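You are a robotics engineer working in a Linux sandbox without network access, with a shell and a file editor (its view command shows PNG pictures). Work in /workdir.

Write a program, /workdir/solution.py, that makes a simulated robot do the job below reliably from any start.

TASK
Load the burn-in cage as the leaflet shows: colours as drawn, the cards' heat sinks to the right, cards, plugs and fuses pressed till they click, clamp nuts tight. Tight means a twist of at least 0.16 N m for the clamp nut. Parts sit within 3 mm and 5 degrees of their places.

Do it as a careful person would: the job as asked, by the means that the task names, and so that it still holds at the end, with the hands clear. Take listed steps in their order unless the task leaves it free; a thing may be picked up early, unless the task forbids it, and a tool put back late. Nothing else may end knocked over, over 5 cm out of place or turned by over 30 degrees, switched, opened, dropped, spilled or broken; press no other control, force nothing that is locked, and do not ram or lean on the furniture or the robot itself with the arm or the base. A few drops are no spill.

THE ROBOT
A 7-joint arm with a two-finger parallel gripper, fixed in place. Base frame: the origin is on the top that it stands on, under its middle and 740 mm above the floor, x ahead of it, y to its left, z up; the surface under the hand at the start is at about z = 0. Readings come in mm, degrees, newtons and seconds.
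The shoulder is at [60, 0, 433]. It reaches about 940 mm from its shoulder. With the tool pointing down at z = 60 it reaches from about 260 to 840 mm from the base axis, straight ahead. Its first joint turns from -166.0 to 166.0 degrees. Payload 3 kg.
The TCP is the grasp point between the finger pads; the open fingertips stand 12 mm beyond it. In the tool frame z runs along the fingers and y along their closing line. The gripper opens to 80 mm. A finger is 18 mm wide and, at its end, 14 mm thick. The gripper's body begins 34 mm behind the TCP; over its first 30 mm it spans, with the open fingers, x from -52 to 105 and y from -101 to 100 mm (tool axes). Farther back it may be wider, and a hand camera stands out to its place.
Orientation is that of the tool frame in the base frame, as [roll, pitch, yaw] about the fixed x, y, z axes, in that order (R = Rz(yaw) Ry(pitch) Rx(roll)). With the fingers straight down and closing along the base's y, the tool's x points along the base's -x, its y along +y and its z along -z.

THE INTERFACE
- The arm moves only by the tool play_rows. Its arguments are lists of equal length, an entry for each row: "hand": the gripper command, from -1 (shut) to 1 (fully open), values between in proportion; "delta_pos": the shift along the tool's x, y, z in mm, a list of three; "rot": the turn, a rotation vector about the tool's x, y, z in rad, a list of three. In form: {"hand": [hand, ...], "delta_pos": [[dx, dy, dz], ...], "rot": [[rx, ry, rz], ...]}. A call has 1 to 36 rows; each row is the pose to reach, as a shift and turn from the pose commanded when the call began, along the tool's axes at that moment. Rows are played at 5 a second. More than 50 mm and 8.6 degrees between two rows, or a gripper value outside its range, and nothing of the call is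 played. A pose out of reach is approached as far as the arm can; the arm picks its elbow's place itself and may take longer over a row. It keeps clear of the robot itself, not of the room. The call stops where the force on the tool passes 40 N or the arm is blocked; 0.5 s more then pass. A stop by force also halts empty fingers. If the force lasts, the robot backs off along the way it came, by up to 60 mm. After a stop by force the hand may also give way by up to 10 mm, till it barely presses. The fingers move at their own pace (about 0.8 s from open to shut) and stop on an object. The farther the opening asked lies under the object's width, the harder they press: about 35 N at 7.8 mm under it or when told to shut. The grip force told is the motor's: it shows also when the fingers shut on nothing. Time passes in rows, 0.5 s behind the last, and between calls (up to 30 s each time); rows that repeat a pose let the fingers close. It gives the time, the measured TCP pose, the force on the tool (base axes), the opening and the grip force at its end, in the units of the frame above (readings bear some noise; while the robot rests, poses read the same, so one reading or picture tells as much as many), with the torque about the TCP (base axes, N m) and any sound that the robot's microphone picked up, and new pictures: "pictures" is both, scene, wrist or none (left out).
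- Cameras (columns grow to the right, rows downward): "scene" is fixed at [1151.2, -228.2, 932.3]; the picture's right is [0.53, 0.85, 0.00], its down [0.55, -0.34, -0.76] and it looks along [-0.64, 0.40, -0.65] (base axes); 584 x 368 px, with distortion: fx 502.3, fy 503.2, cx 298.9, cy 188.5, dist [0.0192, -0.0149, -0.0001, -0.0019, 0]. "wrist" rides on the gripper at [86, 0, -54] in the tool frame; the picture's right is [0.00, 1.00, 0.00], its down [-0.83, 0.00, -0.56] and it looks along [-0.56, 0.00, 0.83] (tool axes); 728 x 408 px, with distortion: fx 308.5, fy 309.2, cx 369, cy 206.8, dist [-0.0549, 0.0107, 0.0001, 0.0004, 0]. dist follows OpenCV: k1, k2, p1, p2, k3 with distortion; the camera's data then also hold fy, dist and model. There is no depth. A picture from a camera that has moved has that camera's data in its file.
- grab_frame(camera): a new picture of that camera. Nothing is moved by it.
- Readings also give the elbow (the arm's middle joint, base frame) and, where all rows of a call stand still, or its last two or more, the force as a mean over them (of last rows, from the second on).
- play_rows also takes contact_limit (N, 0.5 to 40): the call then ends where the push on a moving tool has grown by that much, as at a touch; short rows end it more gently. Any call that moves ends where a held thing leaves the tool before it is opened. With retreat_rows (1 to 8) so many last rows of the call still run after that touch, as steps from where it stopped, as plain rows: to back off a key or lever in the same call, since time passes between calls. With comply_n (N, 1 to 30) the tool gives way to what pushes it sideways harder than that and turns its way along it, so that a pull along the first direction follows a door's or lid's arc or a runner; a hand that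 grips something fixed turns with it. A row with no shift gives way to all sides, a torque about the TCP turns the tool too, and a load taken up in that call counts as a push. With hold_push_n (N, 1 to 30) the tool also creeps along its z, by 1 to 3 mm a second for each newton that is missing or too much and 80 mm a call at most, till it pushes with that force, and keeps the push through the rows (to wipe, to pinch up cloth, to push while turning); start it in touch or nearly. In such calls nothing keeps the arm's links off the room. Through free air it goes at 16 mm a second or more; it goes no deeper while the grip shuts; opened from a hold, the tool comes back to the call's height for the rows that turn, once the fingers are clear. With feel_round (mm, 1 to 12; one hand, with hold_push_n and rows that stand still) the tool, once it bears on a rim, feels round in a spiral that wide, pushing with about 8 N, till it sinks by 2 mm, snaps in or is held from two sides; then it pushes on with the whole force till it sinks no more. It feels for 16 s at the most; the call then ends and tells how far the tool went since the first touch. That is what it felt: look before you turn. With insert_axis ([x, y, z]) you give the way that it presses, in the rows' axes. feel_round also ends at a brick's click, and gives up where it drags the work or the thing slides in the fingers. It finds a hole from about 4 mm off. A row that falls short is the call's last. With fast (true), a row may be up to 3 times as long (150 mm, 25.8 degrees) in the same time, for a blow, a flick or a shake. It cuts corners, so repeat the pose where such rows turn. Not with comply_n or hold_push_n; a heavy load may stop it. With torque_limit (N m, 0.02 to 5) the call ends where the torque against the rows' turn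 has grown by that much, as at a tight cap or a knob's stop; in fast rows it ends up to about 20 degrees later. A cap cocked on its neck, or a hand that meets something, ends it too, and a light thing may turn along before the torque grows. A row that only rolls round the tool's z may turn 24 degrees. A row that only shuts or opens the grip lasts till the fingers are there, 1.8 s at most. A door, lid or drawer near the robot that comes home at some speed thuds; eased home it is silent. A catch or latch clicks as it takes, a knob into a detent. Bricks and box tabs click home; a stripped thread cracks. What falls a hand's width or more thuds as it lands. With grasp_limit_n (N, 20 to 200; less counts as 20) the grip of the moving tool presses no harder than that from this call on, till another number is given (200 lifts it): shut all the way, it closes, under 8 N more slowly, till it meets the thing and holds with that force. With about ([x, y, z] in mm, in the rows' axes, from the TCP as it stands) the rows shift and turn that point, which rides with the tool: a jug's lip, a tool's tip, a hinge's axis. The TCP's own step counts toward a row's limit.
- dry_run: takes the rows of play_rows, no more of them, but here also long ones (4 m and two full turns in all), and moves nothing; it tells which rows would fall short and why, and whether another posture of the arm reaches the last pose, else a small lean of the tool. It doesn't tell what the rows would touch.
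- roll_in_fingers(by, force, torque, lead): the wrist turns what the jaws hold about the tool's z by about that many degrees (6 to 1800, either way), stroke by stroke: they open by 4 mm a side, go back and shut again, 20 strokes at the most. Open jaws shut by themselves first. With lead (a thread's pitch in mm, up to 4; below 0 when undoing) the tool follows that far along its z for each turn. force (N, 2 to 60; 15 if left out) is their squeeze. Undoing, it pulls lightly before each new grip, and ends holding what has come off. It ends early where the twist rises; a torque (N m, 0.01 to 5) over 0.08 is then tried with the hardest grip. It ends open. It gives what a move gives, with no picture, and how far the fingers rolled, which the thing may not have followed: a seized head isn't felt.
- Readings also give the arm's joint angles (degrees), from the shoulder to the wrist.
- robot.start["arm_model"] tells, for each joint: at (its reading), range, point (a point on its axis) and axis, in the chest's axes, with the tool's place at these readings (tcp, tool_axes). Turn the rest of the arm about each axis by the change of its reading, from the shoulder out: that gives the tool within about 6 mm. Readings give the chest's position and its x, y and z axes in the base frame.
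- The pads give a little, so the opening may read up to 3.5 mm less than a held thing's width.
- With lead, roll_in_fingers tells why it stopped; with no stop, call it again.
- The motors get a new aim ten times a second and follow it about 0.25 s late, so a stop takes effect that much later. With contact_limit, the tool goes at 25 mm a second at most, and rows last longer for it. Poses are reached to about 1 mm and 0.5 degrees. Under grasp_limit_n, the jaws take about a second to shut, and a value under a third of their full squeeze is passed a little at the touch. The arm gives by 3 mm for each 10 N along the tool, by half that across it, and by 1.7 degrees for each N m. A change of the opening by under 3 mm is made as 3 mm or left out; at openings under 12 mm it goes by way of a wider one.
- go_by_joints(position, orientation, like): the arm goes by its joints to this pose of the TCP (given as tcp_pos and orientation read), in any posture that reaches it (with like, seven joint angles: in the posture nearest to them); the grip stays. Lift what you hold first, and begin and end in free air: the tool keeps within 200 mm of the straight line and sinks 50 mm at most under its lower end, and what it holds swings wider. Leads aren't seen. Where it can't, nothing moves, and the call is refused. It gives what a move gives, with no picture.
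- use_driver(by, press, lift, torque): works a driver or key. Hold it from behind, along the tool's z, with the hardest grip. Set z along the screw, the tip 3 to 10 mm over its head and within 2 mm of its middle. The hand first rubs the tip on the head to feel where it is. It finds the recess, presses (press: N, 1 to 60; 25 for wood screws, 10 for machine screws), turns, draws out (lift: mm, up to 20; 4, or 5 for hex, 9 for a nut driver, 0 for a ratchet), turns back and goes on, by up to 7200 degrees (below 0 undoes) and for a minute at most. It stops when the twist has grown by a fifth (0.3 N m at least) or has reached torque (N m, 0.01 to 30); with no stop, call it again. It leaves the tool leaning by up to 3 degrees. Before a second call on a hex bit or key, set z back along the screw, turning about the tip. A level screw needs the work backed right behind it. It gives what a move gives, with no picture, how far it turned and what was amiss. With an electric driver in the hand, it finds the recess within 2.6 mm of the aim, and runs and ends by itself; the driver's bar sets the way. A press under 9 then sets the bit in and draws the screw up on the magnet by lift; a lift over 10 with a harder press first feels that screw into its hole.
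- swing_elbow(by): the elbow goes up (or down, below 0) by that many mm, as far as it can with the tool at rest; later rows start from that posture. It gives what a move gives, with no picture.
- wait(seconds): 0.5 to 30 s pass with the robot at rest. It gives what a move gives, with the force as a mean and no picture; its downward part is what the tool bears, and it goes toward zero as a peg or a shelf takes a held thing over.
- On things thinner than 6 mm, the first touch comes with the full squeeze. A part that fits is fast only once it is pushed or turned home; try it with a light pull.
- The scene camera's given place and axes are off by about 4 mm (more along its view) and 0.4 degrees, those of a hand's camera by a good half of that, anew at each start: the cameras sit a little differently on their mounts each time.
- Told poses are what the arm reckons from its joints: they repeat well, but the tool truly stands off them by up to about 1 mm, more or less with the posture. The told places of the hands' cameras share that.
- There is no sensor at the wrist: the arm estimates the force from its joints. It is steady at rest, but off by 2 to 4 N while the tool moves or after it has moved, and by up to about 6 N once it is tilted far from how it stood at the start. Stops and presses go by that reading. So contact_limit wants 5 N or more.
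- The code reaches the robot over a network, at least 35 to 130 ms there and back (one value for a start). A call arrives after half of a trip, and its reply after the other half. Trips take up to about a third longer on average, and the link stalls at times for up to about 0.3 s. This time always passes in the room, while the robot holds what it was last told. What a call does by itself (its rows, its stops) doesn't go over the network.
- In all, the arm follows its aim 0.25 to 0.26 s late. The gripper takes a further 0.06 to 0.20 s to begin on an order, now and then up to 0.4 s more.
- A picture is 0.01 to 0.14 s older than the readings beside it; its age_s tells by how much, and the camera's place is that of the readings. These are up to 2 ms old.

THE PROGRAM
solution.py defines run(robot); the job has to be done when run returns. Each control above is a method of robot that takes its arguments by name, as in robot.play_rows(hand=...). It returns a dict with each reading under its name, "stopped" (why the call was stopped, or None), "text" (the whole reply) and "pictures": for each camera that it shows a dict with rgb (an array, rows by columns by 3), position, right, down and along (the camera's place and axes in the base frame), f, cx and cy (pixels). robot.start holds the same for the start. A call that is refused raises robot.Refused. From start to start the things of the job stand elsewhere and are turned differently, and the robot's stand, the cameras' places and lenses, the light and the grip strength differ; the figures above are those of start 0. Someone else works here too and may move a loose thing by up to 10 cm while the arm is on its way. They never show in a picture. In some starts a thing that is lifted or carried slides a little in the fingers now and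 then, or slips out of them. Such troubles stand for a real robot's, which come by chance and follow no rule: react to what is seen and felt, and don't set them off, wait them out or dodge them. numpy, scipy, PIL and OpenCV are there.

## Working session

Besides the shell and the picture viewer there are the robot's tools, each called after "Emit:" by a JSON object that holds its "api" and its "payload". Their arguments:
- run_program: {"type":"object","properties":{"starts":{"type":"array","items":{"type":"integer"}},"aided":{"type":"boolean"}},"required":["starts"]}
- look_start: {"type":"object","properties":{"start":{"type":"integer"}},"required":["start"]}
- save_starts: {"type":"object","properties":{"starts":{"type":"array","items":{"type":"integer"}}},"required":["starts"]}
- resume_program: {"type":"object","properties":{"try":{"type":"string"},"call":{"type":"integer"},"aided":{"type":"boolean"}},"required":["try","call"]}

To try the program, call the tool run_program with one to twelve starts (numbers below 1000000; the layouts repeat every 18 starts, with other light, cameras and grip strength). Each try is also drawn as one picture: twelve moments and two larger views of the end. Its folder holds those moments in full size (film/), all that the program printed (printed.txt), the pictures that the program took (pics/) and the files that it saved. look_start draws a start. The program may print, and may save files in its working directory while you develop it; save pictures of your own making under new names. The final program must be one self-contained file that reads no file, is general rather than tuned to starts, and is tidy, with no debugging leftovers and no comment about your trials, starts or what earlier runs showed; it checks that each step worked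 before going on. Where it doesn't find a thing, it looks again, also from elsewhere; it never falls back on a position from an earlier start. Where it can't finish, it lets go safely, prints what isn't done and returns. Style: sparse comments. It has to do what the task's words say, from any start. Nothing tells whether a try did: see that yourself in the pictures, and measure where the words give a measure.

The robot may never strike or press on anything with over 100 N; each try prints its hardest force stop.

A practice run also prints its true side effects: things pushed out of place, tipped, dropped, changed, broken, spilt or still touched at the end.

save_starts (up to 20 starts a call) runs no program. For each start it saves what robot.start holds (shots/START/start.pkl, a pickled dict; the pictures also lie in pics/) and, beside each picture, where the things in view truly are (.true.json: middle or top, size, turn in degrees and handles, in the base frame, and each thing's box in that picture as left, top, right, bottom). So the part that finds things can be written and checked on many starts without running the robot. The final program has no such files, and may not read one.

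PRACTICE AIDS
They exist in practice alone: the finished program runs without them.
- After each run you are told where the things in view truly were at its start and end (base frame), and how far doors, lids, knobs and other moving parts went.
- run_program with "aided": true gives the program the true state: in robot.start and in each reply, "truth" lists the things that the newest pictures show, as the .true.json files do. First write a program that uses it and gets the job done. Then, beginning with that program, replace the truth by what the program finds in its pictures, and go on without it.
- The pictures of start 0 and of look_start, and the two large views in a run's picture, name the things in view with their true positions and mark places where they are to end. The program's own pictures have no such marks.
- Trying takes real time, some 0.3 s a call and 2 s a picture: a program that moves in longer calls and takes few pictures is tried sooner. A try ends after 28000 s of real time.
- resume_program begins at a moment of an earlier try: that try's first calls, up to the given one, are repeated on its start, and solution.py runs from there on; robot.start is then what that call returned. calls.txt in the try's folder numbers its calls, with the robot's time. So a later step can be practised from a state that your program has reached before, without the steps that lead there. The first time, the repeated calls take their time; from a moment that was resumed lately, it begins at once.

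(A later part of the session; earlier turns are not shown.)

```bash
cd /workdir && cat src/d_kit.py src/e_arm.py
```

```text
# ---------------------------------------------------------------- the kit

COLOURS = ("red", "yellow", "blue")
SLOTS = 32.0 * (np.arange(6) - 2.5)
MAT, BOARD_EDGE = (-390.0, 390.0, -110.0, 190.0), (-123.0, 123.0, -93.0, 93.0)
MAT_Z, BOARD_Z, SOCKET_Z, PIN_Z, STUD_Z = 8.0, 32.4, 41.3, 53.0, 131.0
CARD_Y, PLUG_Y, FUSE_Y, GUIDE_YS = 37.0, -40.0, -75.0, (-5.0, 79.0)
FUSE_XS, POST_XS = (-45.3, 45.3), (-108.0, 108.0)

BOARD = Shape().add(rectangle(0, 0, 123, 93), MAT_Z, 31).add(rectangle(0, 0, 120, 90), 30, BOARD_Z, "green")
for _x in SLOTS:
    BOARD.add(rectangle(_x, PLUG_Y, 10.4, 14.4), BOARD_Z, SOCKET_Z, "dark", "dark")
    BOARD.add(rectangle(_x, CARD_Y, 4.5, 26.9), BOARD_Z, SOCKET_Z, "dark", "dark")
for _x in POST_XS:
    BOARD.add(circle(_x, CARD_Y, 6.5, 6), BOARD_Z, STUD_Z)

GROUND_BOXES = np.array([box((-1500, -1500, -100), (1500, 1500, 0)), box((MAT[0], MAT[2], -1), (MAT[1], MAT[3], MAT_Z))])
CAGE_BOXES = np.array(
    [box((-124, -94, 0), (124, 94, BOARD_Z)), box((-91, -55, 0), (91, -25, SOCKET_Z)), box((-85, 10, 0), (85, 64, SOCKET_Z))]
    + [box((x + 11.5 * s, FUSE_Y - 8, 0), (x + 22 * s, FUSE_Y + 8, SOCKET_Z)) for x in FUSE_XS for s in (1, -1)]
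    + [box((x - 7, CARD_Y - 7, 0), (x + 7, CARD_Y + 7, 114)) for x in POST_XS]
    + [box((x - 3, CARD_Y - 3, 0), (x + 3, CARD_Y + 3, STUD_Z)) for x in POST_XS]
    + [box((x - 3, y - 3, 0), (x + 3, y + 3, PIN_Z)) for x in (-104, 104) for y in GUIDE_YS])

# The robot's plate and the pole on it, and its foot and column, in the base frame.
STAND_BOXES = np.array([box((-208, -128, 60), (153, 223, 101)), box((-198, 120, 100), (-110, 210, 125)),
                        box((-186, 133, 100), (-122, 197, 1100)), box((-125, -125, 0), (125, 125, 60))])
TRUNK_BOXES = np.array([box((-100, -100, 100), (135, 100, 240)), box((-10, -75, 240), (130, 75, 490))])


def inside(points, window):
    """How far points lie inside a window (x0, x1, y0, y1)."""
    x, y = points[..., 0], points[..., 1]
    return np.minimum(np.minimum(x - window[0], window[1] - x), np.minimum(y - window[2], window[3] - y))


def ground(points, blur=0.1):
    return MAT_Z * ramp(inside(points, MAT), -blur, blur) + (BOARD_Z - MAT_Z) * ramp(inside(points, BOARD_EDGE), -blur, blur)


def leaflet_boxes(sheet, half_width=215.0, front=3.0):
    """The leaflet on its stand; the sheet's frame has x along its foot and y up its face."""
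    return np.array([box((-half_width, 0, -150), (half_width, 302, front), sheet)])


def holder_boxes(part):
    """The pins that a guide is kept on, or the posts and the rail that hold a card in the rack."""
    holders = {"guide": [((x - 3, -3, -25), (x + 3, 3, -4)) for x in (-104, 104)],
               "card": [((-6, 36 * s, -42), (6, 47 * s, -4)) for s in (1, -1)] + [((-4, -36, -42), (4, 36, -28))]}
    return [box(low, high, part.pose) for low, high in holders.get(part.kind.name, [])]


def rest(height, axis=X, angle=0):
    """A part's pose over the point of the ground under its middle."""
    return shift(z=height) @ turn(axis, angle)


class Grip:
    """A way to hold a part: the tool's pose in the part's frame and the width between the pads."""

    def __init__(self, pose, width, cost, final):
        self.pose, self.width, self.cost, self.final = pose, width, cost, final


def pinch(tips, closing, along, width, cost, final):
    """The two grips with the fingertips at a point; they differ in the side that the camera is on."""
    poses = [shift(*tips - 12 * along) for _ in range(2)]
    for pose, side in zip(poses, (1, -1)):
        pose[:3, :3] = np.c_[np.cross(side * closing, along), side * closing, along]
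    return [Grip(pose, width, cost, final) for pose in poses]


def grips(point, closing, width, down, leans, depth, cost=0.0, final=True):
    """Grips whose pads cover a point, with the fingertips that much deeper along down."""
    both = [pinch(np.add(point, down * depth), closing, apply(turn(closing, lean), down), width, cost, final) for lean in leans]
    return [pair[side] for side in (0, 1) for pair in both]


def both_ways(*angles):
    return [0] + [sign * angle for angle in angles for sign in (1, -1)]


class Kind:
    """A sort of part, told in its own frame, which has the kit's axes when the part is seated.

    rests: how it is kept. lays: how it may be set down to be gripped anew. holds: the places
    (point, closing line, width, depth) by which it is taken when it lies askew. same: turns
    that change nothing. flip: a turn that only the marks (tint, points) tell. clear: its height
    over the seat when it is just clear of the cage. proud: that height when it is set in but not
    yet pressed or screwed home. releases: the heights at which it may be let go.
    """

    def __init__(self, name, shape, boxes, rests, grips, holds, lays=None, same=(), flip=None, marks=None,
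                 clear=0.0, proud=0.0, releases=(0,), colour=None):
        self.name, self.shape, self.colour, self.label = name, shape, colour, f"{colour} {name}" if colour else name
        self.boxes = np.array([box(low, high) for low, high in boxes])
        self.rests, self.lays, self.grips, self.holds = rests, lays or rests, grips, holds
        self.same, self.flip, self.marks = [np.eye(4), *same], flip, marks
        self.clear, self.proud, self.releases = clear, proud, releases
        self.clicks = name in ("card", "plug", "fuse")
        self.entered = proud + min(2.0 if self.clicks else 4.5, (clear - proud) / 3)

    def span(self, direction):
        return float(np.ptp(self.shape.corners @ direction))


class Part:
    def __init__(self, kind, pose, score=1.0):
        self.kind, self.pose, self.score = kind, pose, score
        self.home = self.seated = False

    @property
    def askew(self):
        return levelled(self.kind, self.pose) is None

    @property
    def blocker(self):
        return self.kind.shape, apply(self.pose, self.kind.shape.corners)

    @property
    def boxes(self):
        return carry(self.pose, self.kind.boxes)


def guide_kind():
    shape = Shape().add(rectangle(0, 0, 112, 6), -25, 25, "light")
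    for x in (-104, 104):
        shape.add(circle(x, 0, 3), 24, 25, "hole", solid=False)
    for x in SLOTS:
        shape.add(rectangle(x, 3.6, 3.5, 2.4), 24, 25, "hole", solid=False)
    ways = grips((0, 0, 19), Y, 12, -Z, both_ways(10, 20), 8) + grips((0, 0, 20), Y, 12, -Z, both_ways(10, 20), 4.5, 1)
    holds = [((x, 0, 19), Y, 12, 6) for x in (0, -25, 25, -50, 50)]
    marks = "hole", [(x + dx, y, 25.2) for x in SLOTS for dx in (-1.5, 1.5) for y in (2.5, 4.5)]
    return Kind("guide", shape, [((-112, -6, -25), (112, 6, 25))], [rest(25)], ways, holds, flip=turn(Z, 180), marks=marks, clear=21)


def card_kind(colour):
    shape = Shape().add(rectangle(0, 0, 6, 20), 24, 40, colour, colour, rounding=1.5)
    shape.add(rectangle(0, 0, 0.8, 40), -30, 30, None, "any").add(rectangle(0, 0, 0.8, 25), -40, -30)
    shape.add(rectangle(5, -8.5, 4, 12.5), -18, 10, solid=False)
    boxes = [((-6, -20, 24), (6, 20, 40)), ((-1, -40, -30), (1, 40, 30)), ((-1, -25, -40), (1, 25, -30)), ((0, -25, -22), (10, 30, 12))]
    ways = grips((0, 0, 33), X, 12, -Z, both_ways(12), 6) + grips((0, 0, 36), Y, 40, -Z, both_ways(12, 22, 32, 42), 4.5, 3)
    ways += grips((0, 0, 36), Y, 40, -Z, (47, -47, 52, -52), 4, 3)
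    for y in (0, -9, 9):
        ways += grips((0, y, 35), X, 12, -Z, both_ways(12, 22), 4, 0.5 + abs(y) / 9)
    holds = [((0, y, 33), X, 12, 4) for y in (0, -14, 14)] + [((0, 0, z), Y, 40, depth) for z in (35, 40) for depth in (2, 4)]
    holds += [((0, y, z), X, 1.6, 5) for y in (-35, 36) for z in (-25, -8, 8, 25)] + [((0, y, -34), X, 1.6, 5) for y in (-20, 0, 20)]
    marks = "metal", [(x, y, 10.2) for y in np.linspace(-19, 0, 8) for x in (5.5, 7.5)]
    return Kind("card", shape, boxes, [rest(42)], ways, holds, [rest(4, Y, -85.4), rest(9.5, Y, 94)],
                flip=turn(Z, 180), marks=marks, clear=39, proud=5.5, releases=(0, 12, 22), colour=colour)


def plug_kind(colour):
    shape = Shape().add(rectangle(0, 0, 8, 12), 5, 15, colour, colour, rounding=1.2)
    shape.add(rectangle(0, 0, 8, 12), -15, 5, None, "white", "white", rounding=1.2)
    ways = grips((0, 0, 11), X, 16, -Z, [0, 8, 14, 20, 26], 3.5) + grips((0, 0, 9), Y, 24, -Z, both_ways(18), 5, 0, False)
    ways += grips((2, 0, 0), Y, 24, -X, both_ways(20), 5, 0, False) + grips((2, 0, 0), Z, 30, -X, both_ways(20), 5, 0, False)
    ways += grips((6, 0, 0), Y, 24, -X, [0], 4, 2, False) + grips((6, 0, 0), Z, 30, -X, [0], 4, 2, False)
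    ways += grips((3, 0, 8), Y, 24, -X, [-27, -33, -40, -46, -52], 4.5, 0, False)
    ways += grips((0, 6, 8), X, 16, -Y, [0, 20, 33, 45, 52], 5, 0, False) + grips((0, 6, 0), Z, 30, -Y, [0], 5, 0, False)
    ways += grips((0, 0, -9), Y, 24, Z, [0, 30, 42, 52], 5, 0, False)
    holds = [((0, 0, z), axis, width, 3) for z in (0, -10, 10) for axis, width in ((X, 16), (Y, 24))] + [((0, 0, 0), Z, 30, 3)]
    return Kind("plug", shape, [((-8, -12, -15), (8, 12, 15))], [rest(15), rest(8, Y, 90), rest(12, X, 90)], ways, holds,
                same=[turn(Z, 180)], clear=7, proud=1.5, colour=colour)


def fuse_kind():
    shape = Shape().add(circle(0, 0, 4.9), -12, 12, None, "cream", pose=turn(Y, 90))
    for end in (turn(Y, 90), turn(Y, -90)):
        shape.add(circle(0, 0, 5.15), 12, 18.4, "any", "any", pose=end).add(circle(0, 0, 4.3), 18, 19, "other", solid=False, pose=end)
    ways = grips((0, 0, 0), X, 38, -Z, [0], 1.5) + grips((0, 0, 0), Y, 10, -Z, [0], 2.6, 1)
    for x in (0, -8, 8, -14, 14):
        ways += grips((x, 0, 0), Y, 10, -Z, [0], 3.2, abs(x) / 8, False)[:1]
    same = [turn(X, roll) @ turn(Z, yaw) for roll in both_ways(12, 18, 23) for yaw in (0, 180)]
    holds = [((x, 0, 0), Y, 10, 2.5) for x in both_ways(3, 6, 10, 14)]
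    return Kind("fuse", shape, [((-19, -5.1, -5.1), (19, 5.1, 5.1))], [rest(5.15)], ways, holds,
                same=same[1:], clear=6.4, proud=3.4, releases=(3.4,))


def bar_kind():
    shape = Shape().add(rectangle(0, 0, 120, 9), -4, 4, "steel", rounding=0.6)
    for x in POST_XS:
        shape.add(circle(x, 0, 3.5), 3, 4, "hole", solid=False)
    ways = []
    for x in (0, -25, 25, -50, 50):
        ways += grips((x, 0, 0.5), Y, 18, -Z, both_ways(8) if x else [0], 3.3, abs(x) / 12)
    holds = [((x, 0, 0), Y, 18, 2.5) for x in both_ways(25, 50)]
    return Kind("bar", shape, [((-120, -9, -4), (120, 9, 4))], [rest(12), rest(4)], ways, holds, [rest(4)], [turn(Z, 180)], clear=16)


def nut_kind():
    shape = Shape().add(circle(0, 0, 12), -3, 7, "dark", "dark", "dark").add(circle(0, 0, 2.9), 6, 7, "hole", solid=False)
    shape.add(circle(0, 0, 6.5), -7, -3, None, "yellow", "yellow")
    flat = apply(turn(Z, 15), X)
    ways = grips((0, 0, 3), flat, 23.2, -Z, [0], 4.5)[:1] + grips((0, 0, 3), flat, 23.2, -Z, [15, 30, 45, 90, 135, 180], 4, 0, False)
    holds = [((0, 0, 2), apply(turn(Z, angle), flat), 23.2, 4) for angle in range(0, 180, 30)]
    marks = "yellow", [(x, y, -7.2) for x, y in circle(0, 0, 4.7)]
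    return Kind("nut", shape, [((-11, -11, -3), (11, 11, 7)), ((-6, -6, -7), (6, 6, -3))], [rest(7), rest(12, X, 90)], ways, holds,
                same=[turn(Z, a) for a in range(30, 360, 30)], flip=shift(z=4) @ turn(X, 180), marks=marks, clear=8, proud=4.6)


GUIDE, FUSE, BAR, NUT = guide_kind(), fuse_kind(), bar_kind(), nut_kind()
CARDS, PLUGS = {c: card_kind(c) for c in COLOURS}, {c: plug_kind(c) for c in COLOURS}


def seats(card_colours, plug_colours):
    """The leaflet's steps in their order: a kind of part and its place."""
    steps = [(GUIDE, shift(0, y, 57.4) @ turn(Z, yaw)) for y, yaw in zip(GUIDE_YS, (0, 180))]
    steps += [(CARDS[c], shift(x, CARD_Y, 74)) for c, x in zip(card_colours, SLOTS)]
    steps += [(PLUGS[c], shift(x, PLUG_Y, 50.4)) for c, x in zip(plug_colours, SLOTS)]
    steps += [(FUSE, shift(x, FUSE_Y, 41)) for x in FUSE_XS]
    return steps + [(BAR, shift(0, CARD_Y, 119))] + [(NUT, shift(x, CARD_Y, 130)) for x in POST_XS]


# ---------------------------------------------------------------- moving the arm

class Trouble(Exception):
    """A step did not work out."""


class Arm:
    """Moves the tool in the kit frame and keeps the hand and the links off known things."""

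    def __init__(self, robot):
        self.robot, self.reading = robot, robot.start
        model = robot.start["arm_model"]
        self.limits = np.array(model["range"], float)
        self.shoulder_in_base = shift(*np.add(robot.start["chest position"], model["point"][0]))
        self.base, self.aim = np.eye(4), tool_pose(robot.start)
        self.mount = shift(86, 0, -54) @ twist((-26.8, -26.8, 87.1))
        self.width, self.gain, self.clicks = 80.0, 1.0, 0
        self.fixtures, self.parts, self.failures = {}, [], []
        self.held, self.hold, self.held_width = None, None, 0.0

    def move_frame(self, origin):
        self.base, self.aim = inverse(origin) @ self.base, inverse(origin) @ self.aim

    @property
    def pose(self):
        return self.base @ tool_pose(self.reading)

    @property
    def joints(self):
        return np.array(self.reading["joint angles"], float)

    @property
    def shoulder(self):
        return self.base @ self.shoulder_in_base

    @property
    def slipped(self):
        return bool(self.held) and self.width == 0 and self.reading["opening"] < max(self.held_width - 5, self.held_width / 3)

    def call(self, control, **arguments):
        self.reading = getattr(self.robot, control)(**arguments)
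        sounds = " ".join(line for line in self.reading["text"].splitlines() if line.startswith("heard"))
        self.clicks += "snap" in sounds or "click" in sounds
        if self.slipped:
            raise Trouble(f"the {self.held.kind.label} slipped out of the fingers")
        return self.reading["stopped"]

    # -- what is free

    def obstacles(self, without=None):
        groups = [carry(self.base, STAND_BOXES), *self.fixtures.values()]
        groups += [p.boxes for p in self.parts if p is not without and p is not self.held]
        return np.concatenate(groups)

    def hand_boxes(self, tool):
        groups = [HAND_BOXES, finger_boxes(self.reading["opening"])]
        if self.held:
            groups.append(carry(inverse(self.hold), self.held.kind.boxes))
        return carry(tool, np.concatenate(groups))

    def room_at(self, joints, obstacles):
        frames = [self.shoulder @ f for f in link_frames(joints)]
        obstacles = np.concatenate([obstacles, GROUND_BOXES])
        hand = clearance(self.hand_boxes(frames[-1]), np.concatenate([obstacles, carry(self.base, TRUNK_BOXES)]))
        return min(hand, clearance(arm_boxes(frames), obstacles))

    def posture(self, tool, near=None):
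        """The best joint angles for a tool pose and how awkward they are, or None."""
        Q = postures(inverse(self.shoulder) @ tool, self.limits, 2.0)
        margins = np.minimum(Q - self.limits[:, 0], self.limits[:, 1] - Q)
        margins[:, 3] = np.minimum(3 * margins[:, 3], Q[:, 3] - 35)
        keep = (margins.min(1) > 4) & (np.abs(Q[:, 2]) < 75)
        if not keep.any():
            return None
        Q, margins = Q[keep], margins[keep]
        awkward = np.sum(np.clip(1 - margins / 20, 0, None) ** 2, 1) * 4 + (Q[:, 2] / 25) ** 2 + (Q[:, 4] / 90) ** 2
        best = np.argmin(awkward + (0 if near is None else np.sum(((Q - near) / 30) ** 2, 1)))
        return Q[best], float(awkward[best])

    def headroom(self, tool, joints, heights):
        """The greatest of these heights over a pose that the arm reaches without a wide swing, or the least."""
        for height in sorted(heights, reverse=True):
            found = self.posture(backed(height, tool), joints)
            if found and np.abs(found[0] - joints).max() < 20 + height / 4:
                break
        return height

    # -- straight moves

    def play(self, poses, **options):
        rows = [inverse(self.aim) @ p for p in poses]
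        start = self.aim
        why = self.call(
            "play_rows", hand=[float(np.clip(self.width / 40 - 1, -1, 1))] * len(rows), delta_pos=[r[:3, 3].tolist() for r in rows],
            rot=[np.radians(rotation_of(r)).tolist() for r in rows], **options)
        self.aim = poses[-1]
        way = poses[-1][:3, 3] - start[:3, 3]
        if why and "row's line" in why and norm(way) > 0.5:
            self.aim = blend(start, poses[-1], (self.pose[:3, 3] - start[:3, 3]) @ way / (way @ way))
        elif why or {"hold_push_n", "comply_n"} & set(options):
            self.aim = self.pose
        return not why

    def line(self, goal, step=25.0, rest=1, **options):
        """Goes straight to a pose; tells whether it got there without a stop."""
        distance, angle = gap(self.aim, goal)
        count = int(np.ceil(max(min(distance / step, 36 - rest), distance / 45, angle / 6, 1)))
        if count + rest > 36:
            return self.line(blend(self.aim, goal, 0.5), step, 0, **options) and self.line(goal, step, rest, **options)
        return self.play([blend(self.aim, goal, (k + 1) / count) for k in range(count)] + [goal] * rest, **options)

    def grip(self, width, **options):
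        self.width = width
        self.play([self.aim], **options)
        return self.reading["opening"]

    # -- long moves

    def path_is_free(self, a, b, obstacles, margin):
        ends = min(self.room_at(q, obstacles) for q in (a, b))
        steps = np.linspace(0, 1, int(np.abs(b - a).max() / 3) + 3)[1:-1]
        return all(self.room_at(a + (b - a) * t, obstacles) >= min(margin, ends - 1) for t in steps)

    def raised(self, joints, height):
        if not height:
            return joints
        tool = self.shoulder @ link_frames(joints)[-1]
        inward = unit((self.shoulder[:3, 3] - tool[:3, 3]) * (1, 1, 0))
        for sideways in (0, 0.3, -0.3, -0.6):
            found = self.posture(shift(*(Z + sideways * inward) * height) @ tool, joints)
            if found and np.abs(found[0] - joints).max() < 60:
                return found[0]
        return None

    def route(self, goal):
        """Postures that lead to the goal's, by way of higher ones where that is needed, or None."""
        start, obstacles = self.joints, self.obstacles()
        heights = sorted(itertools.product((0, 50, 110, 190, 280), repeat=2), key=sum)
        ups = {h: self.raised(start, h) for h in {pair[0] for pair in heights}}
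        downs = {h: self.raised(goal, h) for h in ups}
        for margin, (up, down) in itertools.product((25, 12), heights):
            if ups[up] is None or downs[down] is None:
                continue
            nodes = [start] + [ups[up]] * bool(up) + [downs[down]] * bool(down) + [goal]
            if all(self.room_at(q, obstacles) >= margin for q in nodes[1:-1]) and all(
                    self.path_is_free(a, b, obstacles, margin) for a, b in zip(nodes, nodes[1:])):
                return nodes
        return self.detour(start, goal, obstacles, 15) or self.detour(start, goal, obstacles, 7) or None

    def detour(self, start, goal, obstacles, margin):
        """Postures between two others, found by growing a random tree from each."""
        rng, ends = np.random.default_rng(0), [(q, self.room_at(q, obstacles) - 1) for q in (start, goal)]
        bounds = self.limits[:, 0] + 3, self.limits[:, 1] - 3

        def free_stretch(a, b):
            count = int(norm((b - a) * LEVERS) / 25) + 1
            for k in range(count):
                q = a + (b - a) * (k + 1) / count
                least = min([margin] + [room + norm((q - end) * LEVERS) / 30 for end, room in ends])
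                if self.room_at(q, obstacles) < least or link_frames(q)[-1][2, 2] > 0.2:
                    return k / count
            return 1.0

        def grow(tree, target):
            branch = min(tree, key=lambda branch: norm((branch[-1] - target) * LEVERS))
            share = free_stretch(branch[-1], target)
            if share:
                tree.append(branch + [branch[-1] + (target - branch[-1]) * share])
            return share

        def length(nodes):
            return sum(norm((b - a) * LEVERS) for a, b in zip(nodes, nodes[1:]))

        def pulled_tight(nodes):
            for _ in range(150):
                if len(nodes) > 2:
                    k = rng.integers(1, len(nodes) - 1)
                    before, via, after = nodes[k - 1:k + 2]
                    moved = np.clip(via + ((before + after) / 2 - via) * rng.uniform(0, 0.7, 7), *bounds)
                    for piece in ([before, after], [before, moved, after])[rng.random() > 0.2:]:
                        if length(piece) < length([before, via, after]) and all(free_stretch(*pair) == 1 for pair in zip(piece, piece[1:])):
                            nodes = nodes[:k - 1] + piece + nodes[k + 2:]
                            break
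            return nodes

        trees, ways = ([[start]], [[goal]]), []
        for k in range(600):
            mine, other = trees[k % 2], trees[1 - k % 2]
            target = rng.normal(mine[rng.integers(len(mine))][-1], rng.choice((30, 70, 150)) / LEVERS)
            if grow(mine, np.clip(target, *bounds)) and grow(other, mine[-1][-1]) == 1:
                ways.append(trees[0][-1][:-1] + trees[1][-1][::-1])
            if len(ways) == 5:
                break
        return ways and pulled_tight(min(ways, key=length))

    def swing(self, a, b, goal=None):
        """Moves by the joints, in pieces over which the tool goes almost straight."""
        first, middle, last = (self.shoulder @ link_frames(q)[-1] for q in (a, (a + b) / 2, b))
        if norm(middle[:3, 3] - (first[:3, 3] + last[:3, 3]) / 2) < 20 and np.abs(b - a).max() < 120:
            goal = last if goal is None else goal
            T = inverse(self.base) @ goal
            angles = Rotation.from_matrix(T[:3, :3]).as_euler("xyz", degrees=True)
            try:
                why = self.call("go_by_joints", position=T[:3, 3].tolist(), orientation=angles.tolist(), like=b.tolist())
            except self.robot.Refused:
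                if np.abs(b - a).max() < 15:
                    raise Trouble("a move was refused") from None
            else:
                self.aim = self.pose if why else goal
                if why:
                    raise Trouble("a move was stopped")
                return
        self.swing(a, (a + b) / 2)
        self.swing((a + b) / 2, b, goal)

    def follow(self, nodes, goal):
        for a, b in zip(nodes, nodes[1:]):
            self.swing(a, b, goal if b is nodes[-1] else None)

    def travel(self, goal, near=None):
        found = self.posture(goal, near)
        nodes = found and self.route(found[0])
        if not nodes:
            raise Trouble("the arm found no free way")
        self.follow(nodes, goal)

    # -- pictures

    def look(self, goal=None, step=25.0):
        """Takes a picture, here or at the end of a straight move."""
        if not (self.play([self.aim], pictures="wrist") if goal is None else self.line(goal, step, 2, pictures="wrist")):
            raise Trouble("a move was stopped")
        view = View(self.reading["pictures"]["wrist"], self.pose @ self.mount, self.pose, self.reading["opening"], self.gain)
        view.hide_box(carry(self.base, STAND_BOXES)[0])
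        return view

    def look_at(self, point, distance, yaws=range(0, 360, 30), leans=(-30, -15, 0), square=0.0):
        """Points the hand's camera at a place from the handiest of these sides and takes a picture."""
        obstacles, options = self.obstacles(), []
        for yaw, (rank, lean) in itertools.product(yaws, enumerate(leans)):
            tool = hand_down((0, 0, 0), yaw, lean)
            tool = shift(*(point - apply(tool @ self.mount, distance * Z))) @ tool
            found = self.posture(tool)
            if found:
                options.append((found[1] + rank + np.abs(found[0] - self.joints).max() / 60 + square * abs(tool[1, 1]), tool, found[0]))
        options.sort(key=lambda option: option[0])
        for _, tool, joints in itertools.islice((option for option in options if self.room_at(option[2], obstacles) > 25), 2):
            nodes = self.route(joints)
            if nodes:
                self.follow(nodes, tool)
                return self.look()
        return None
```

```bash
cd /workdir && cat src/f_find.py src/g1_parts.py src/g2_cards.py
```

```text
# ---------------------------------------------------------------- finding the board and the leaflet

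def level_grid(window, step, z):
    xs, ys = np.meshgrid(np.arange(window[0], window[1], step), np.arange(window[2], window[3], step))
    return np.stack([xs, ys, np.full(xs.shape, float(z))], -1)


def vote(views, points, tints):
    """For each tint, how well the views agree that these points have it, from -1 to 1."""
    sums, count = {tint: 0 for tint in tints}, np.zeros(points.shape[:-1], np.float32)
    for view in views:
        uv = view.project(points)
        depth = (points - view.pose[:3, 3]) @ view.pose[:3, 2]
        weight = (view.shows(uv) * (depth > 20) * ramp(-unit(points - view.pose[:3, 3])[..., 2], 0.3, 0.9) ** 2).astype(np.float32)
        count += weight
        for tint in tints:
            sums[tint] = sums[tint] + weight * (2 * sample(view.mask(tint), uv) - 1)
    return {tint: sums[tint] / (count + 0.02) for tint in tints}


def find_board(views, centre, span, step):
    """The board's rough pose, from the dark green of the board on the light green of the mat."""
    window = (centre[0] - span, centre[0] + span, centre[1] - span, centre[1] + span)
    layers = []
    for z, tint, (x0, x1, y0, y1) in ((MAT_Z, "mat", MAT), (BOARD_Z, "green", (-120, 120, -90, 90))):
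        seen = vote(views, level_grid(window, step, z), [tint])[tint]
        layers.append((seen, np.array([(x0, y0), (x1, y0), (x1, y1), (x0, y1)])))
    half, best = int(480 / step), (-np.inf, None)
    for yaw in np.arange(0, 360, 3.0):
        score = 0
        for seen, corners in layers:
            stencil = np.zeros((2 * half + 1, 2 * half + 1), np.float32)
            for border, value in ((30, -1), (0, 1)):
                outline = (corners + border * np.sign(corners)) @ turn(Z, yaw)[:2, :2].T / step + half
                cv2.fillConvexPoly(stencil, np.round(outline * 16).astype(np.int32), value, shift=4)
            score = score + cv2.filter2D(seen, -1, stencil / np.abs(stencil).sum(), borderType=cv2.BORDER_CONSTANT)
        _, top, _, (i, j) = cv2.minMaxLoc(score)
        if top > best[0]:
            best = top, shift(window[0] + i * step, window[2] + j * step) @ turn(Z, yaw)
    return best


def fit_board(views, spread, reaches, blockers=(), mount_spread=None):
    """The board's pose near the frame's origin and, if asked, the error of the camera's mount."""
    spread = list(spread) + list(mount_spread or [])

    def state(x):
        error = nudge(x[6:]) if mount_spread else np.eye(4)
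        return apply(nudge(x), BOARD.corners), [v.pose @ error for v in views]

    x, share = fit(BOARD, views, state, spread, reaches, blockers)
    return nudge(x), nudge(x[6:]) if mount_spread else None, share


def locate_kit(arm):
    """Moves the working frame onto the board and calibrates the hand's camera on it."""
    def reframe(origin, views):
        arm.move_frame(origin)
        for view in views:
            view.pose = inverse(origin) @ view.pose
            view.tool = None if view.tool is None else inverse(origin) @ view.tool

    arm.fixtures = {"unknown": np.array([box((-2000, -2000, -100), (2000, 2000, 240))])}
    views = []
    for bearing in (None, 0, 45, -45, 90, -90):
        if bearing is not None:
            view = arm.look_at(apply(arm.base @ turn(Z, bearing), 480 * X), 470, leans=(-15, 0))
            views += [view] if view else []
        picture = arm.robot.grab_frame(camera="scene")["pictures"]["scene"]
        score, origin = find_board(views + [View(picture, arm.base @ View.told_pose(picture))], apply(arm.base, 200 * X), 1000, 6.0)
        if score < 0.5:
            continue
        reframe(origin, views)
        view = arm.look_at(BOARD_Z * Z, 380, leans=(-15, 0, -30))
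        if view:
            views.append(view)
            reframe(find_board([view], (0, 0), 500, 4.0)[1], views)
            origin, _, share = fit_board([view], (10, 10, 3, 0.01, 0.01, 3), (12, 9, 6, 4, 3, 2))
            if share > 0.45:
                break
    else:
        raise Trouble("the cage's board was not found")
    reframe(shift(*origin[:2, 3]) @ turn(Z, heading(origin[:, 0])), views)
    sheet = shift(0, 200) @ turn(X, 60)
    arm.fixtures = {"cage": CAGE_BOXES, "unknown": np.array([box((-520, -260, 0), (520, 240, 120))]),
                    "leaflet": leaflet_boxes(sheet, 310, 15)}
    views = views[-1:]
    first = heading(-views[0].tool[:, 0])
    for offset, distance, leans in ((90, 250, (-30, -15)), (180, 290, (0, -15)), (270, 250, (-30, -15)), (0, 270, (10, 0))):
        view = arm.look_at(BOARD_Z * Z, distance, first + offset + np.array([0, -25, 25]), leans)
        views += [view] if view else []
    origin, error, share = fit_board(views, (5, 5, 0.01, 0.01, 0.01, 2), (12, 9, 7, 5, 4, 3, 2, 2), mount_spread=(4, 4, 4, 1, 1, 1))
    if share < 0.5 or len(views) < 3:
        raise Trouble("the hand's camera could not be calibrated")
    arm.mount = arm.mount @ error
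    for view in views:
        view.pose = view.pose @ error
    reframe(shift(*origin[:2, 3]) @ turn(Z, heading(origin[:, 0])), views)
    balance_colours(arm, views)
    return views


def balance_colours(arm, views):
    """Takes out the light's strength and cast, with the mat as the reference."""
    points = level_grid(MAT, 6, MAT_Z).reshape(-1, 3)
    points = points[inside(points, BOARD_EDGE) < -15]
    colours = []
    for view in views:
        uv = view.project(points)
        on_mat = view.shows(uv) & (sample(view.mask("mat") - view.mask("green"), uv) > 0.3)
        colours.append(sample(view.rgb, uv)[on_mat])
    arm.gain = np.array([96, 115, 101]) / np.median(np.vstack(colours), 0)
    for view in views:
        view.rgb, view.maps = view.rgb * np.float32(arm.gain), {}


DRAWING_AT = np.array([102, 48.5, 0])
DRAWING = Shape().add(rectangle(*DRAWING_AT[:2], 46, 34.8), -1, 0, "hole", solid=False)


def sheet_pose(x, y, yaw):
    """The leaflet's frame from the place of its drawing, the one headed 'from above'."""
    return shift(x, y, 42) @ turn(Z, yaw) @ turn(X, 60) @ shift(*-DRAWING_AT)


def find_leaflet(views):
    """The leaflet's pose, or None."""
    green = [(x, y) for x in np.linspace(-41, 41, 7) for y in (-31.5, -7.5)] + [(x, y) for x in (-39, 39) for y in (-20, 3, 23)]
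    paper = [(x, y) for x in np.linspace(-42, 42, 5) for y in (-39, 39)] + [(x, y) for x in (-50, 50) for y in (-30, -10, 10, 30)]
    probes = DRAWING_AT + np.array([(x, y, 0) for x, y in green + paper])
    weights = np.r_[np.ones(len(green)) / len(green), -np.ones(len(paper)) / len(paper)] / 2
    places, best = level_grid((-320, 340, 215, 330), 4, 0).reshape(-1, 1, 3), (0.45, None)
    for yaw in (-12, -6, 0, 6, 12):
        scores = vote(views, places + apply(sheet_pose(0, 0, yaw), probes), ["mat"])["mat"] @ weights
        if scores.max() > best[0]:
            best = scores.max(), np.r_[places[np.argmax(scores), 0, :2], yaw]
    if best[1] is None:
        return None
    x, share = fit(DRAWING, views, lambda x: (apply(sheet_pose(*best[1] + x), DRAWING.corners), [v.pose for v in views]),
                   (4, 4, 4), (10, 8, 6, 4, 3, 2), [(BOARD, BOARD.corners)])
    return sheet_pose(*best[1] + x) if share > 0.3 else None


def read_colours(view, sheet):
    """The cards' and the plugs' colours from left to right, or None if one of them is unclear."""
    def placed(x):
        return sheet @ shift(*DRAWING_AT) @ nudge(x) @ shift(*-DRAWING_AT)

    x, share = fit(DRAWING, [view], lambda x: (apply(placed(x), DRAWING.corners), [view.pose]), (4, 4, 4, 3, 3, 3), (12, 9, 6, 4, 3, 2))
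    rows = []
    for heights in ((55.5, 56.5, 57.5, 66, 67, 68), (30.5, 32, 33.5, 35, 36.5)):
        spots = [[(DRAWING_AT[0] + slot * 11.8 / 32 + dx, y, 0) for y in heights for dx in (-2, -1, 0, 1, 2)] for slot in SLOTS]
        uv = view.project(apply(placed(x), spots))
        red, green, blue = np.moveaxis(sample(view.rgb, uv), -1, 0)
        marks = np.array([red - green, np.minimum(red, green) - blue, blue - (red + green) / 2]) / (red + green + blue + 20)
        marks = np.percentile(marks, 75, axis=-1)
        _, second, first = np.sort(marks, 0)
        if share < 0.5 or not view.shows(uv).all() or first.min() < 0.04 or np.any(first < 1.4 * second):
            return None
        rows.append([COLOURS[k] for k in np.argmax(marks, 0)])
    return rows


# ---------------------------------------------------------------- finding the parts

GRID = 2.0


def top_faces(kind, rest):
    """The height of a resting part's upper faces and their outlines by tint."""
    shape = kind.shape
    corners = apply(rest, shape.corners)
    normals, _ = shape.planes(corners)
    outlines, heights = {}, []
    for face, tint in enumerate(shape.tints):
        if tint in (kind.colour, "light", "dark", *FAINT) and tint and normals[face, 2] > 0.1:
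            points = corners[[k for i, j, f, g in shape.edges if face in (f, g) for k in (i, j)]]
            outlines.setdefault(tint, []).append(points[:, :2])
            heights.append(points[:, 2].mean())
    return round(float(np.mean(heights))), {tint: np.vstack(points) for tint, points in outlines.items()}


def stencil(points, yaw, half):
    """Weights that compare what lies inside an outline with the rim round it."""
    fine = np.zeros((4 * (2 * half + 1),) * 2, np.uint8)
    hull = cv2.convexHull(np.round((points @ turn(Z, yaw)[:2, :2].T / GRID + half + 0.375) * 64).astype(np.int32))
    cv2.fillConvexPoly(fine, hull, 1, shift=4)
    rim = cv2.dilate(fine, cv2.getStructuringElement(cv2.MORPH_ELLIPSE, (21, 21))) - fine
    return cv2.resize((fine / fine.sum() - rim / rim.sum()).astype(np.float32), (2 * half + 1,) * 2, interpolation=cv2.INTER_AREA) * 8


def guesses(kind, views, window, slices):
    """Resting parts of this kind whose tops match the views, the best first."""
    found = []
    for rest in kind.rests:
        height, outlines = top_faces(kind, rest)
        points = level_grid(window, GRID, height)
        points[..., 2] += ground(points, 8)
        for tint in outlines:
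            if (height, tint) not in slices:
                tints = COLOURS + ("white",) if kind.colour else [tint]
                slices.update({(height, t): v for t, v in vote(views, points, tints).items()})
        radius = max(np.linalg.norm(p, axis=1).max() for p in outlines.values())
        yaws = np.arange(0, 360 if len(outlines) > 1 else 180, min(15, 250 / radius))
        scores = np.array([np.min([cv2.filter2D(slices[height, tint], -1, stencil(p, yaw, int(radius / GRID) + 4))
                                   for tint, p in outlines.items()], 0) for yaw in yaws])
        best = scores.max(0)
        for i, j in np.argwhere((best > 0.3) & (best == cv2.dilate(best, np.ones((9, 9), np.uint8)))):
            pose = shift(*points[i, j] - height * Z) @ turn(Z, yaws[np.argmax(scores[:, i, j])]) @ rest
            found.append(Part(kind, pose, float(best[i, j])))
    return sorted(found, key=lambda guess: -guess.score)


def best_views(views, kind, pose, count=4):
    points = apply(pose, kind.shape.corners)

    def worth(view):
        line = pose[:3, 3] - view.pose[:3, 3]
        return view.shows(view.project(points)).mean() * (line @ view.pose[:3, 2] > 20) * -unit(line)[2] / norm(line)

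    ranked, chosen = sorted(views, key=worth, reverse=True), []
    for view in ranked:
        if worth(view) > 0.3 * worth(ranked[0]) and all(norm((view.pose - other.pose)[:3, 3]) > 20 for other in chosen):
            chosen.append(view)
    return chosen[:count]


def about(pose, six, axes=np.eye(4)):
    """A pose shifted along and turned about these axes, round its own origin."""
    R = axes[:3, :3]
    return shift(*pose[:3, 3] + R @ six[:3]) @ twist(R @ six[3:]) @ shift(*-pose[:3, 3]) @ pose


def fit_part(kind, pose, views, spread, reaches, blockers=()):
    x, share = fit(kind.shape, views, lambda x: (apply(about(pose, x), kind.shape.corners), [v.pose for v in views]),
                   spread, reaches, blockers)
    return about(pose, x), share


def levelled(kind, pose):
    """The pose of a part at rest that is nearly this one, or None if the part lies askew."""
    level = ground(pose[:3, 3])
    for resting, same in itertools.product(kind.rests, kind.same):
        R = (pose @ same)[:3, :3] @ resting[:3, :3].T
        if R[2, 2] > np.cos(np.radians(6)) and abs(pose[2, 3] - level - resting[2, 3]) < 2.5:
            return shift(*pose[:2, 3], level) @ turn(Z, heading(R[:, 0])) @ resting @ inverse(same)
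    return None


def unrolled(kind, pose):
    """A fuse's roll can't be seen and doesn't matter: its z is taken to be uppermost."""
    return pose @ turn(X, -heading((pose[2, 2], pose[2, 1]))) if kind is FUSE else pose


def fit_resting(kind, pose, views, blockers, reaches=(6, 4, 3, 2)):
    tilt = 0.5 if kind.name == "card" and pose[2, 2] > 0.995 else 4
    pose, share = fit_part(kind, pose, views, (3, 3, 2, tilt, tilt, 6), reaches, blockers)
    pose = unrolled(kind, pose)
    flat = levelled(kind, pose)
    if flat is not None:
        flat, flat_share = fit_part(kind, flat, views, (2, 2, 0.15, 0.1, 0.1, 3), (3, 2, 2), blockers)
        if flat_share > 0.88 * share:
            return flat, max(share, flat_share)
    return pose, share


def fit_askew(kind, pose, views, blockers):
    """The best fit from several tilts, for a part that may lean on something."""
    tilts = itertools.product((35, 65) if kind is NUT else (20,), range(0, 360, 60))
    starts = [pose] + [about(pose, np.r_[0, 0, 0, apply(turn(Z, side), X * tilt)]) for tilt, side in tilts]
    best = max((fit_part(kind, start, views, (3, 3, 3, 6, 6, 6), (7, 5, 3, 2), blockers) for start in starts), key=lambda f: f[1])[0]
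    askew, level = fit_resting(kind, best, views, blockers, (3, 2, 2)), fit_resting(kind, pose, views, blockers)
    return askew if askew[1] > 1.2 * level[1] else level


def flip_evidence(kind, pose, views, blockers):
    """Above 0 if the marks show that the part lies as this pose says, below 0 if it is flipped."""
    tint, marks = kind.marks
    means = []
    for candidate in (pose, pose @ kind.flip):
        points, values = apply(candidate, marks), []
        for view in views:
            uv = view.project(points)
            shown = view.shows(uv) & ((points - view.pose[:3, 3]) @ view.pose[:3, 2] > 20)
            for shape, corners in [Part(kind, candidate).blocker, *blockers]:
                shown &= ~shape.hides(corners, points, view.pose[:3, 3])
            values += list(sample(view.map(tint), uv)[shown])
        means.append(np.mean(values) if len(values) > 5 else None)
    if None in means:
        typical = {"metal": 6, "yellow": 20, "hole": -90}[tint]
        means = [typical if mean is None else mean for mean in means]
    return means[0] - means[1]


def fit_held(kind, hold, view):
    """The hold on a part that may have slid or turned between the pads, and the share of its outline seen."""
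    corners, pads = apply(inverse(hold), kind.shape.corners), shift(z=8)

    def slide(x):
        return pads @ nudge(x) @ inverse(pads)

    def fitted(start, reaches):
        x, share = fit(kind.shape, [view], lambda x: (apply(view.tool @ slide(start + x), corners), [view.pose]),
                       (1.2, 0.3, 1.5, 0.3, 2.0, 0.3), reaches)
        return start + x, share

    def best(fits):
        return max(fits, key=lambda found: found[1] - 0.008 * norm(found[0][:3]) - 0.003 * abs(found[0][4]))

    coarse, fine = (9, 6, 4, 3, 2, 2), (4, 4, 3, 2, 2)
    x, share = best(fitted(np.zeros(6), reaches) for reaches in (coarse, fine))
    if share < 0.85:
        ways = ((0,), range(-12, 13, 3)) if kind.span(X) > 100 else ((-2.5, 0, 2.5), range(-16, 17, 8))
        starts = [np.r_[aside * X - sink * view.tool[2, :3], 0, swing, 0] for sink, aside, swing in itertools.product((-2, 1, 4, 7), *ways)]
        tried = sorted((fitted(start, (4, 3) if kind is FUSE else (9, 5, 3)) for start in starts), key=lambda found: -found[1])
        other = best(fitted(start, fine) for start, _ in tried[:4])
        x, share = other if other[1] > max(share + 0.07, 0.5) else (x, share)
    return hold @ inverse(slide(x)), share


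def blockers_near(parts, pose, without=None, radius=170):
    near = [p.blocker for p in parts if p is not without and norm(p.pose[:2, 3] - pose[:2, 3]) < radius]
    return near + [(BOARD, BOARD.corners)]


def find_parts(kinds, views, window, known, leaflet):
    """New parts of these kinds in a window; a kind is listed as often as parts of it are wanted."""
    slices, found = {}, []

    def is_free(part):
        return clearance(part.boxes, np.concatenate([leaflet] + [p.boxes for p in known + found])) > -3

    def fitted(guess, method):
        near, blockers = best_views(views, guess.kind, guess.pose), blockers_near(known + found, guess.pose)
        pose, share = method(guess.kind, guess.pose, near, blockers)
        return Part(guess.kind, pose, share * guess.score ** 0.5)

    for name in dict.fromkeys(kind.name for kind in kinds):
        wanted, candidates = [kind for kind in kinds if kind.name == name], []
        for kind in dict.fromkeys(wanted):
            free = [part for part in guesses(kind, views, window, slices) if is_free(part)]
            candidates += free[:3 * wanted.count(kind) + 2]
        for method, least in ((fit_resting, 0.55), (fit_resting, 0.4) if name == "card" else (fit_askew, 0.36)):
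            tried = [fitted(guess, method) for guess in candidates if guess.kind in wanted and is_free(guess)]
            for part in sorted(tried, key=lambda part: -part.score):
                if part.score > least and part.kind in wanted and is_free(part):
                    wanted.remove(part.kind)
                    found.append(part)
    for part in found:
        if part.kind.marks:
            near, blockers = best_views(views, part.kind, part.pose), blockers_near(known + found, part.pose, part)
            if flip_evidence(part.kind, part.pose, views, blockers) < 0:
                part.pose = part.pose @ part.kind.flip
            part.pose = fit_resting(part.kind, part.pose, near, blockers, (3, 2))[0]
    return found


def find_clutter(views, known):
    """Boxes round the low dark things on the mat that are not parts: cradles and blocks."""
    points = level_grid(MAT, 1.0, MAT_Z + 5)
    views = [view.without(part.blocker[1] for part in known) for view in views]
    dark = (vote(views, points, ["dark"])["dark"] > 0.2) & (inside(points, MAT) > 3) & (inside(points, BOARD_EDGE) < -8)
    boxes = []
    for outline in cv2.findContours(dark.astype(np.uint8), cv2.RETR_EXTERNAL, cv2.CHAIN_APPROX_NONE)[0]:
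        (i, j), (length, width), angle = cv2.minAreaRect(outline)
        B = box((-length / 2, -width / 2, 0), (length / 2, width / 2, 8), shift(MAT[0] + i, MAT[2] + j, MAT_Z) @ turn(Z, angle))
        if 15 < length * width < 900 and min(length, width) > 2.5:
            boxes.append(B)
    return np.array(boxes).reshape(-1, 4, 4)


# ---------------------------------------------------------------- finding a card that has fallen

HANDLE = np.array([0.0, 0.0, 32.0])
HANDLE_PROBES = np.array(list(itertools.product((-4, 4), np.linspace(-18, 18, 7), (26, 38))), float)
PLATE_PROBES = np.array([(0, y, z) for y in np.linspace(-36, 36, 9) for z in np.linspace(-26, 26, 7)
                         if abs(y) > 30 or z < -20 or 15 < z < 20], float)
SINK_PROBES = np.array(list(itertools.product((5,), np.linspace(-17, 0, 4), np.linspace(-14, 6, 4))))


class Clues:
    """What the views say for and against a card's handle or plate at a place, beside the known things."""

    def __init__(self, kind, views, known, fixtures):
        self.views, self.maps = views, []
        alike = [p.boxes[0] for p in known if p.kind.colour == kind.colour] + list(fixtures["leaflet"])
        others = np.concatenate([p.boxes for p in known] + [boxes for name, boxes in fixtures.items() if name != "unknown"])
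        for view in views:
            colour, green = view.mask(kind.colour), view.mask("green")
            new, bare = (view.without(map(corners_of, boxes)).free for boxes in (alike, others))
            handle = colour * new - (1 - colour) * (1 - 0.7 * np.maximum(green, 1 - bare))
            plate = green * (0.4 + 0.6 * bare) - (1 - green) * (1 - colour) * (0.2 + 0.8 * bare)
            self.maps.append([cv2.GaussianBlur((m * view.free).astype(np.float32), (0, 0), 1.5) for m in (handle, plate)])

    def support(self, points, layer):
        total, count = 0, 1.0
        for view, maps in zip(self.views, self.maps):
            uv = view.project(points)
            shown = view.shows(uv) & ((points - view.pose[:3, 3]) @ view.pose[:3, 2] > 20)
            total, count = total + shown * sample(maps[layer], uv), count + shown
        return total / count

    def handles(self, window, count):
        """The likeliest places of a handle."""
        points = np.array([level_grid(window, 6, z) for z in range(6, 140, 6)])
        scores = gaussian_filter(np.array([self.support(level, 0) for level in points]), 0.7)
        peaks = (scores == maximum_filter(scores, 7)) & (scores > 0)
        return points[peaks][np.argsort(-scores[peaks])][:count]

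    def score(self, places, turns):
        handle, plate = (places[:, None] + (probes - HANDLE) @ np.swapaxes(turns, 1, 2) for probes in (HANDLE_PROBES, PLATE_PROBES))
        sunk = np.clip(ground(plate) - plate[..., 2], 0, None).max(1)
        return self.support(handle, 0).mean(1) + 0.7 * self.support(plate, 1).mean(1) - sunk / 30

    def poses(self, handle):
        """Unlike poses of a card with its handle about here, the likeliest first: a random search."""
        rng, keep, brood = np.random.default_rng(0), 60, 24
        places, turns = rng.normal(handle, 4, (4000, 3)), Rotation.from_quat(rng.normal(size=(4000, 4))).as_matrix()
        best = np.argsort(-self.score(places, turns))[:keep]
        for reach in np.geomspace(3.5, 0.7, 9):
            steps = rng.normal(0, reach, (keep * brood, 6)) * (np.arange(keep * brood) % brood > 0)[:, None]
            places = np.repeat(places[best], brood, 0) + steps[:, :3]
            turns = np.repeat(turns[best], brood, 0) @ Rotation.from_rotvec(steps[:, 3:] * (2, 4, 2), degrees=True).as_matrix()
            scores = self.score(places, turns)
            best = scores.reshape(keep, brood).argmax(1) + brood * np.arange(keep)
        found = []
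        for k in best[np.argsort(-scores[best])]:
            pose = shift(*places[k] - turns[k] @ HANDLE)
            pose[:3, :3] = turns[k]
            if all(min(gap(pose, other @ same)[1] for same in (np.eye(4), turn(Z, 180))) > 12 for other in found):
                found.append(pose)
        return found


def heat_sink_evidence(pose, views, blockers):
    """Above 0 if the heat sink is on the side that this pose says: there it hides the plate's green."""
    evidence = 0.0
    for view in views:
        facing = unit(view.pose[:3, 3] - pose[:3, 3]) @ pose[:3, 0]
        points = apply(pose, np.vstack([SINK_PROBES * (np.sign(facing), np.sign(facing), 1), PLATE_PROBES]))
        uv, sink = view.project(points), np.arange(len(points)) < len(SINK_PROBES)
        shown = view.shows(uv) & ~np.any([shape.hides(corners, points, view.pose[:3, 3]) for shape, corners in blockers], 0)
        if (shown & sink).any() and (shown & ~sink).any():
            green = sample(view.mask("green"), uv)
            evidence += facing * shown[sink].mean() * (0.6 * green[shown & ~sink].mean() - green[shown & sink].mean())
    return evidence


def fit_fallen_card(kind, handle, views, known, fixtures):
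    """The card that best explains a handle seen about here."""
    views = best_views(views, kind, shift(*handle - HANDLE), 6)
    clues, blockers = Clues(kind, views, known, fixtures), blockers_near(known, shift(*handle))

    def fitted(start):
        pose, share = fit_part(kind, start, views, (3, 3, 3, 5, 5, 5), (5, 4, 4, 3, 2), blockers)
        return Part(kind, pose, 0.75 * share + 0.25 * clues.score(apply(pose, HANDLE)[None], pose[None, :3, :3])[0])

    part = max(map(fitted, clues.poses(handle)[:8]), key=lambda part: part.score)
    for axis, angle in [(Y, a) for a in (15, -15, 30, -30, 45, -45, 90, -90)] + [(w, a) for w in (X, Z) for a in (12, -12, 25, -25)]:
        if part.score < 0.75:
            part = max(part, fitted(part.pose @ shift(*HANDLE) @ turn(axis, angle) @ shift(*-HANDLE)), key=lambda part: part.score)
    if heat_sink_evidence(part.pose, views, blockers) < 0:
        part.pose = part.pose @ kind.flip
    return part
```

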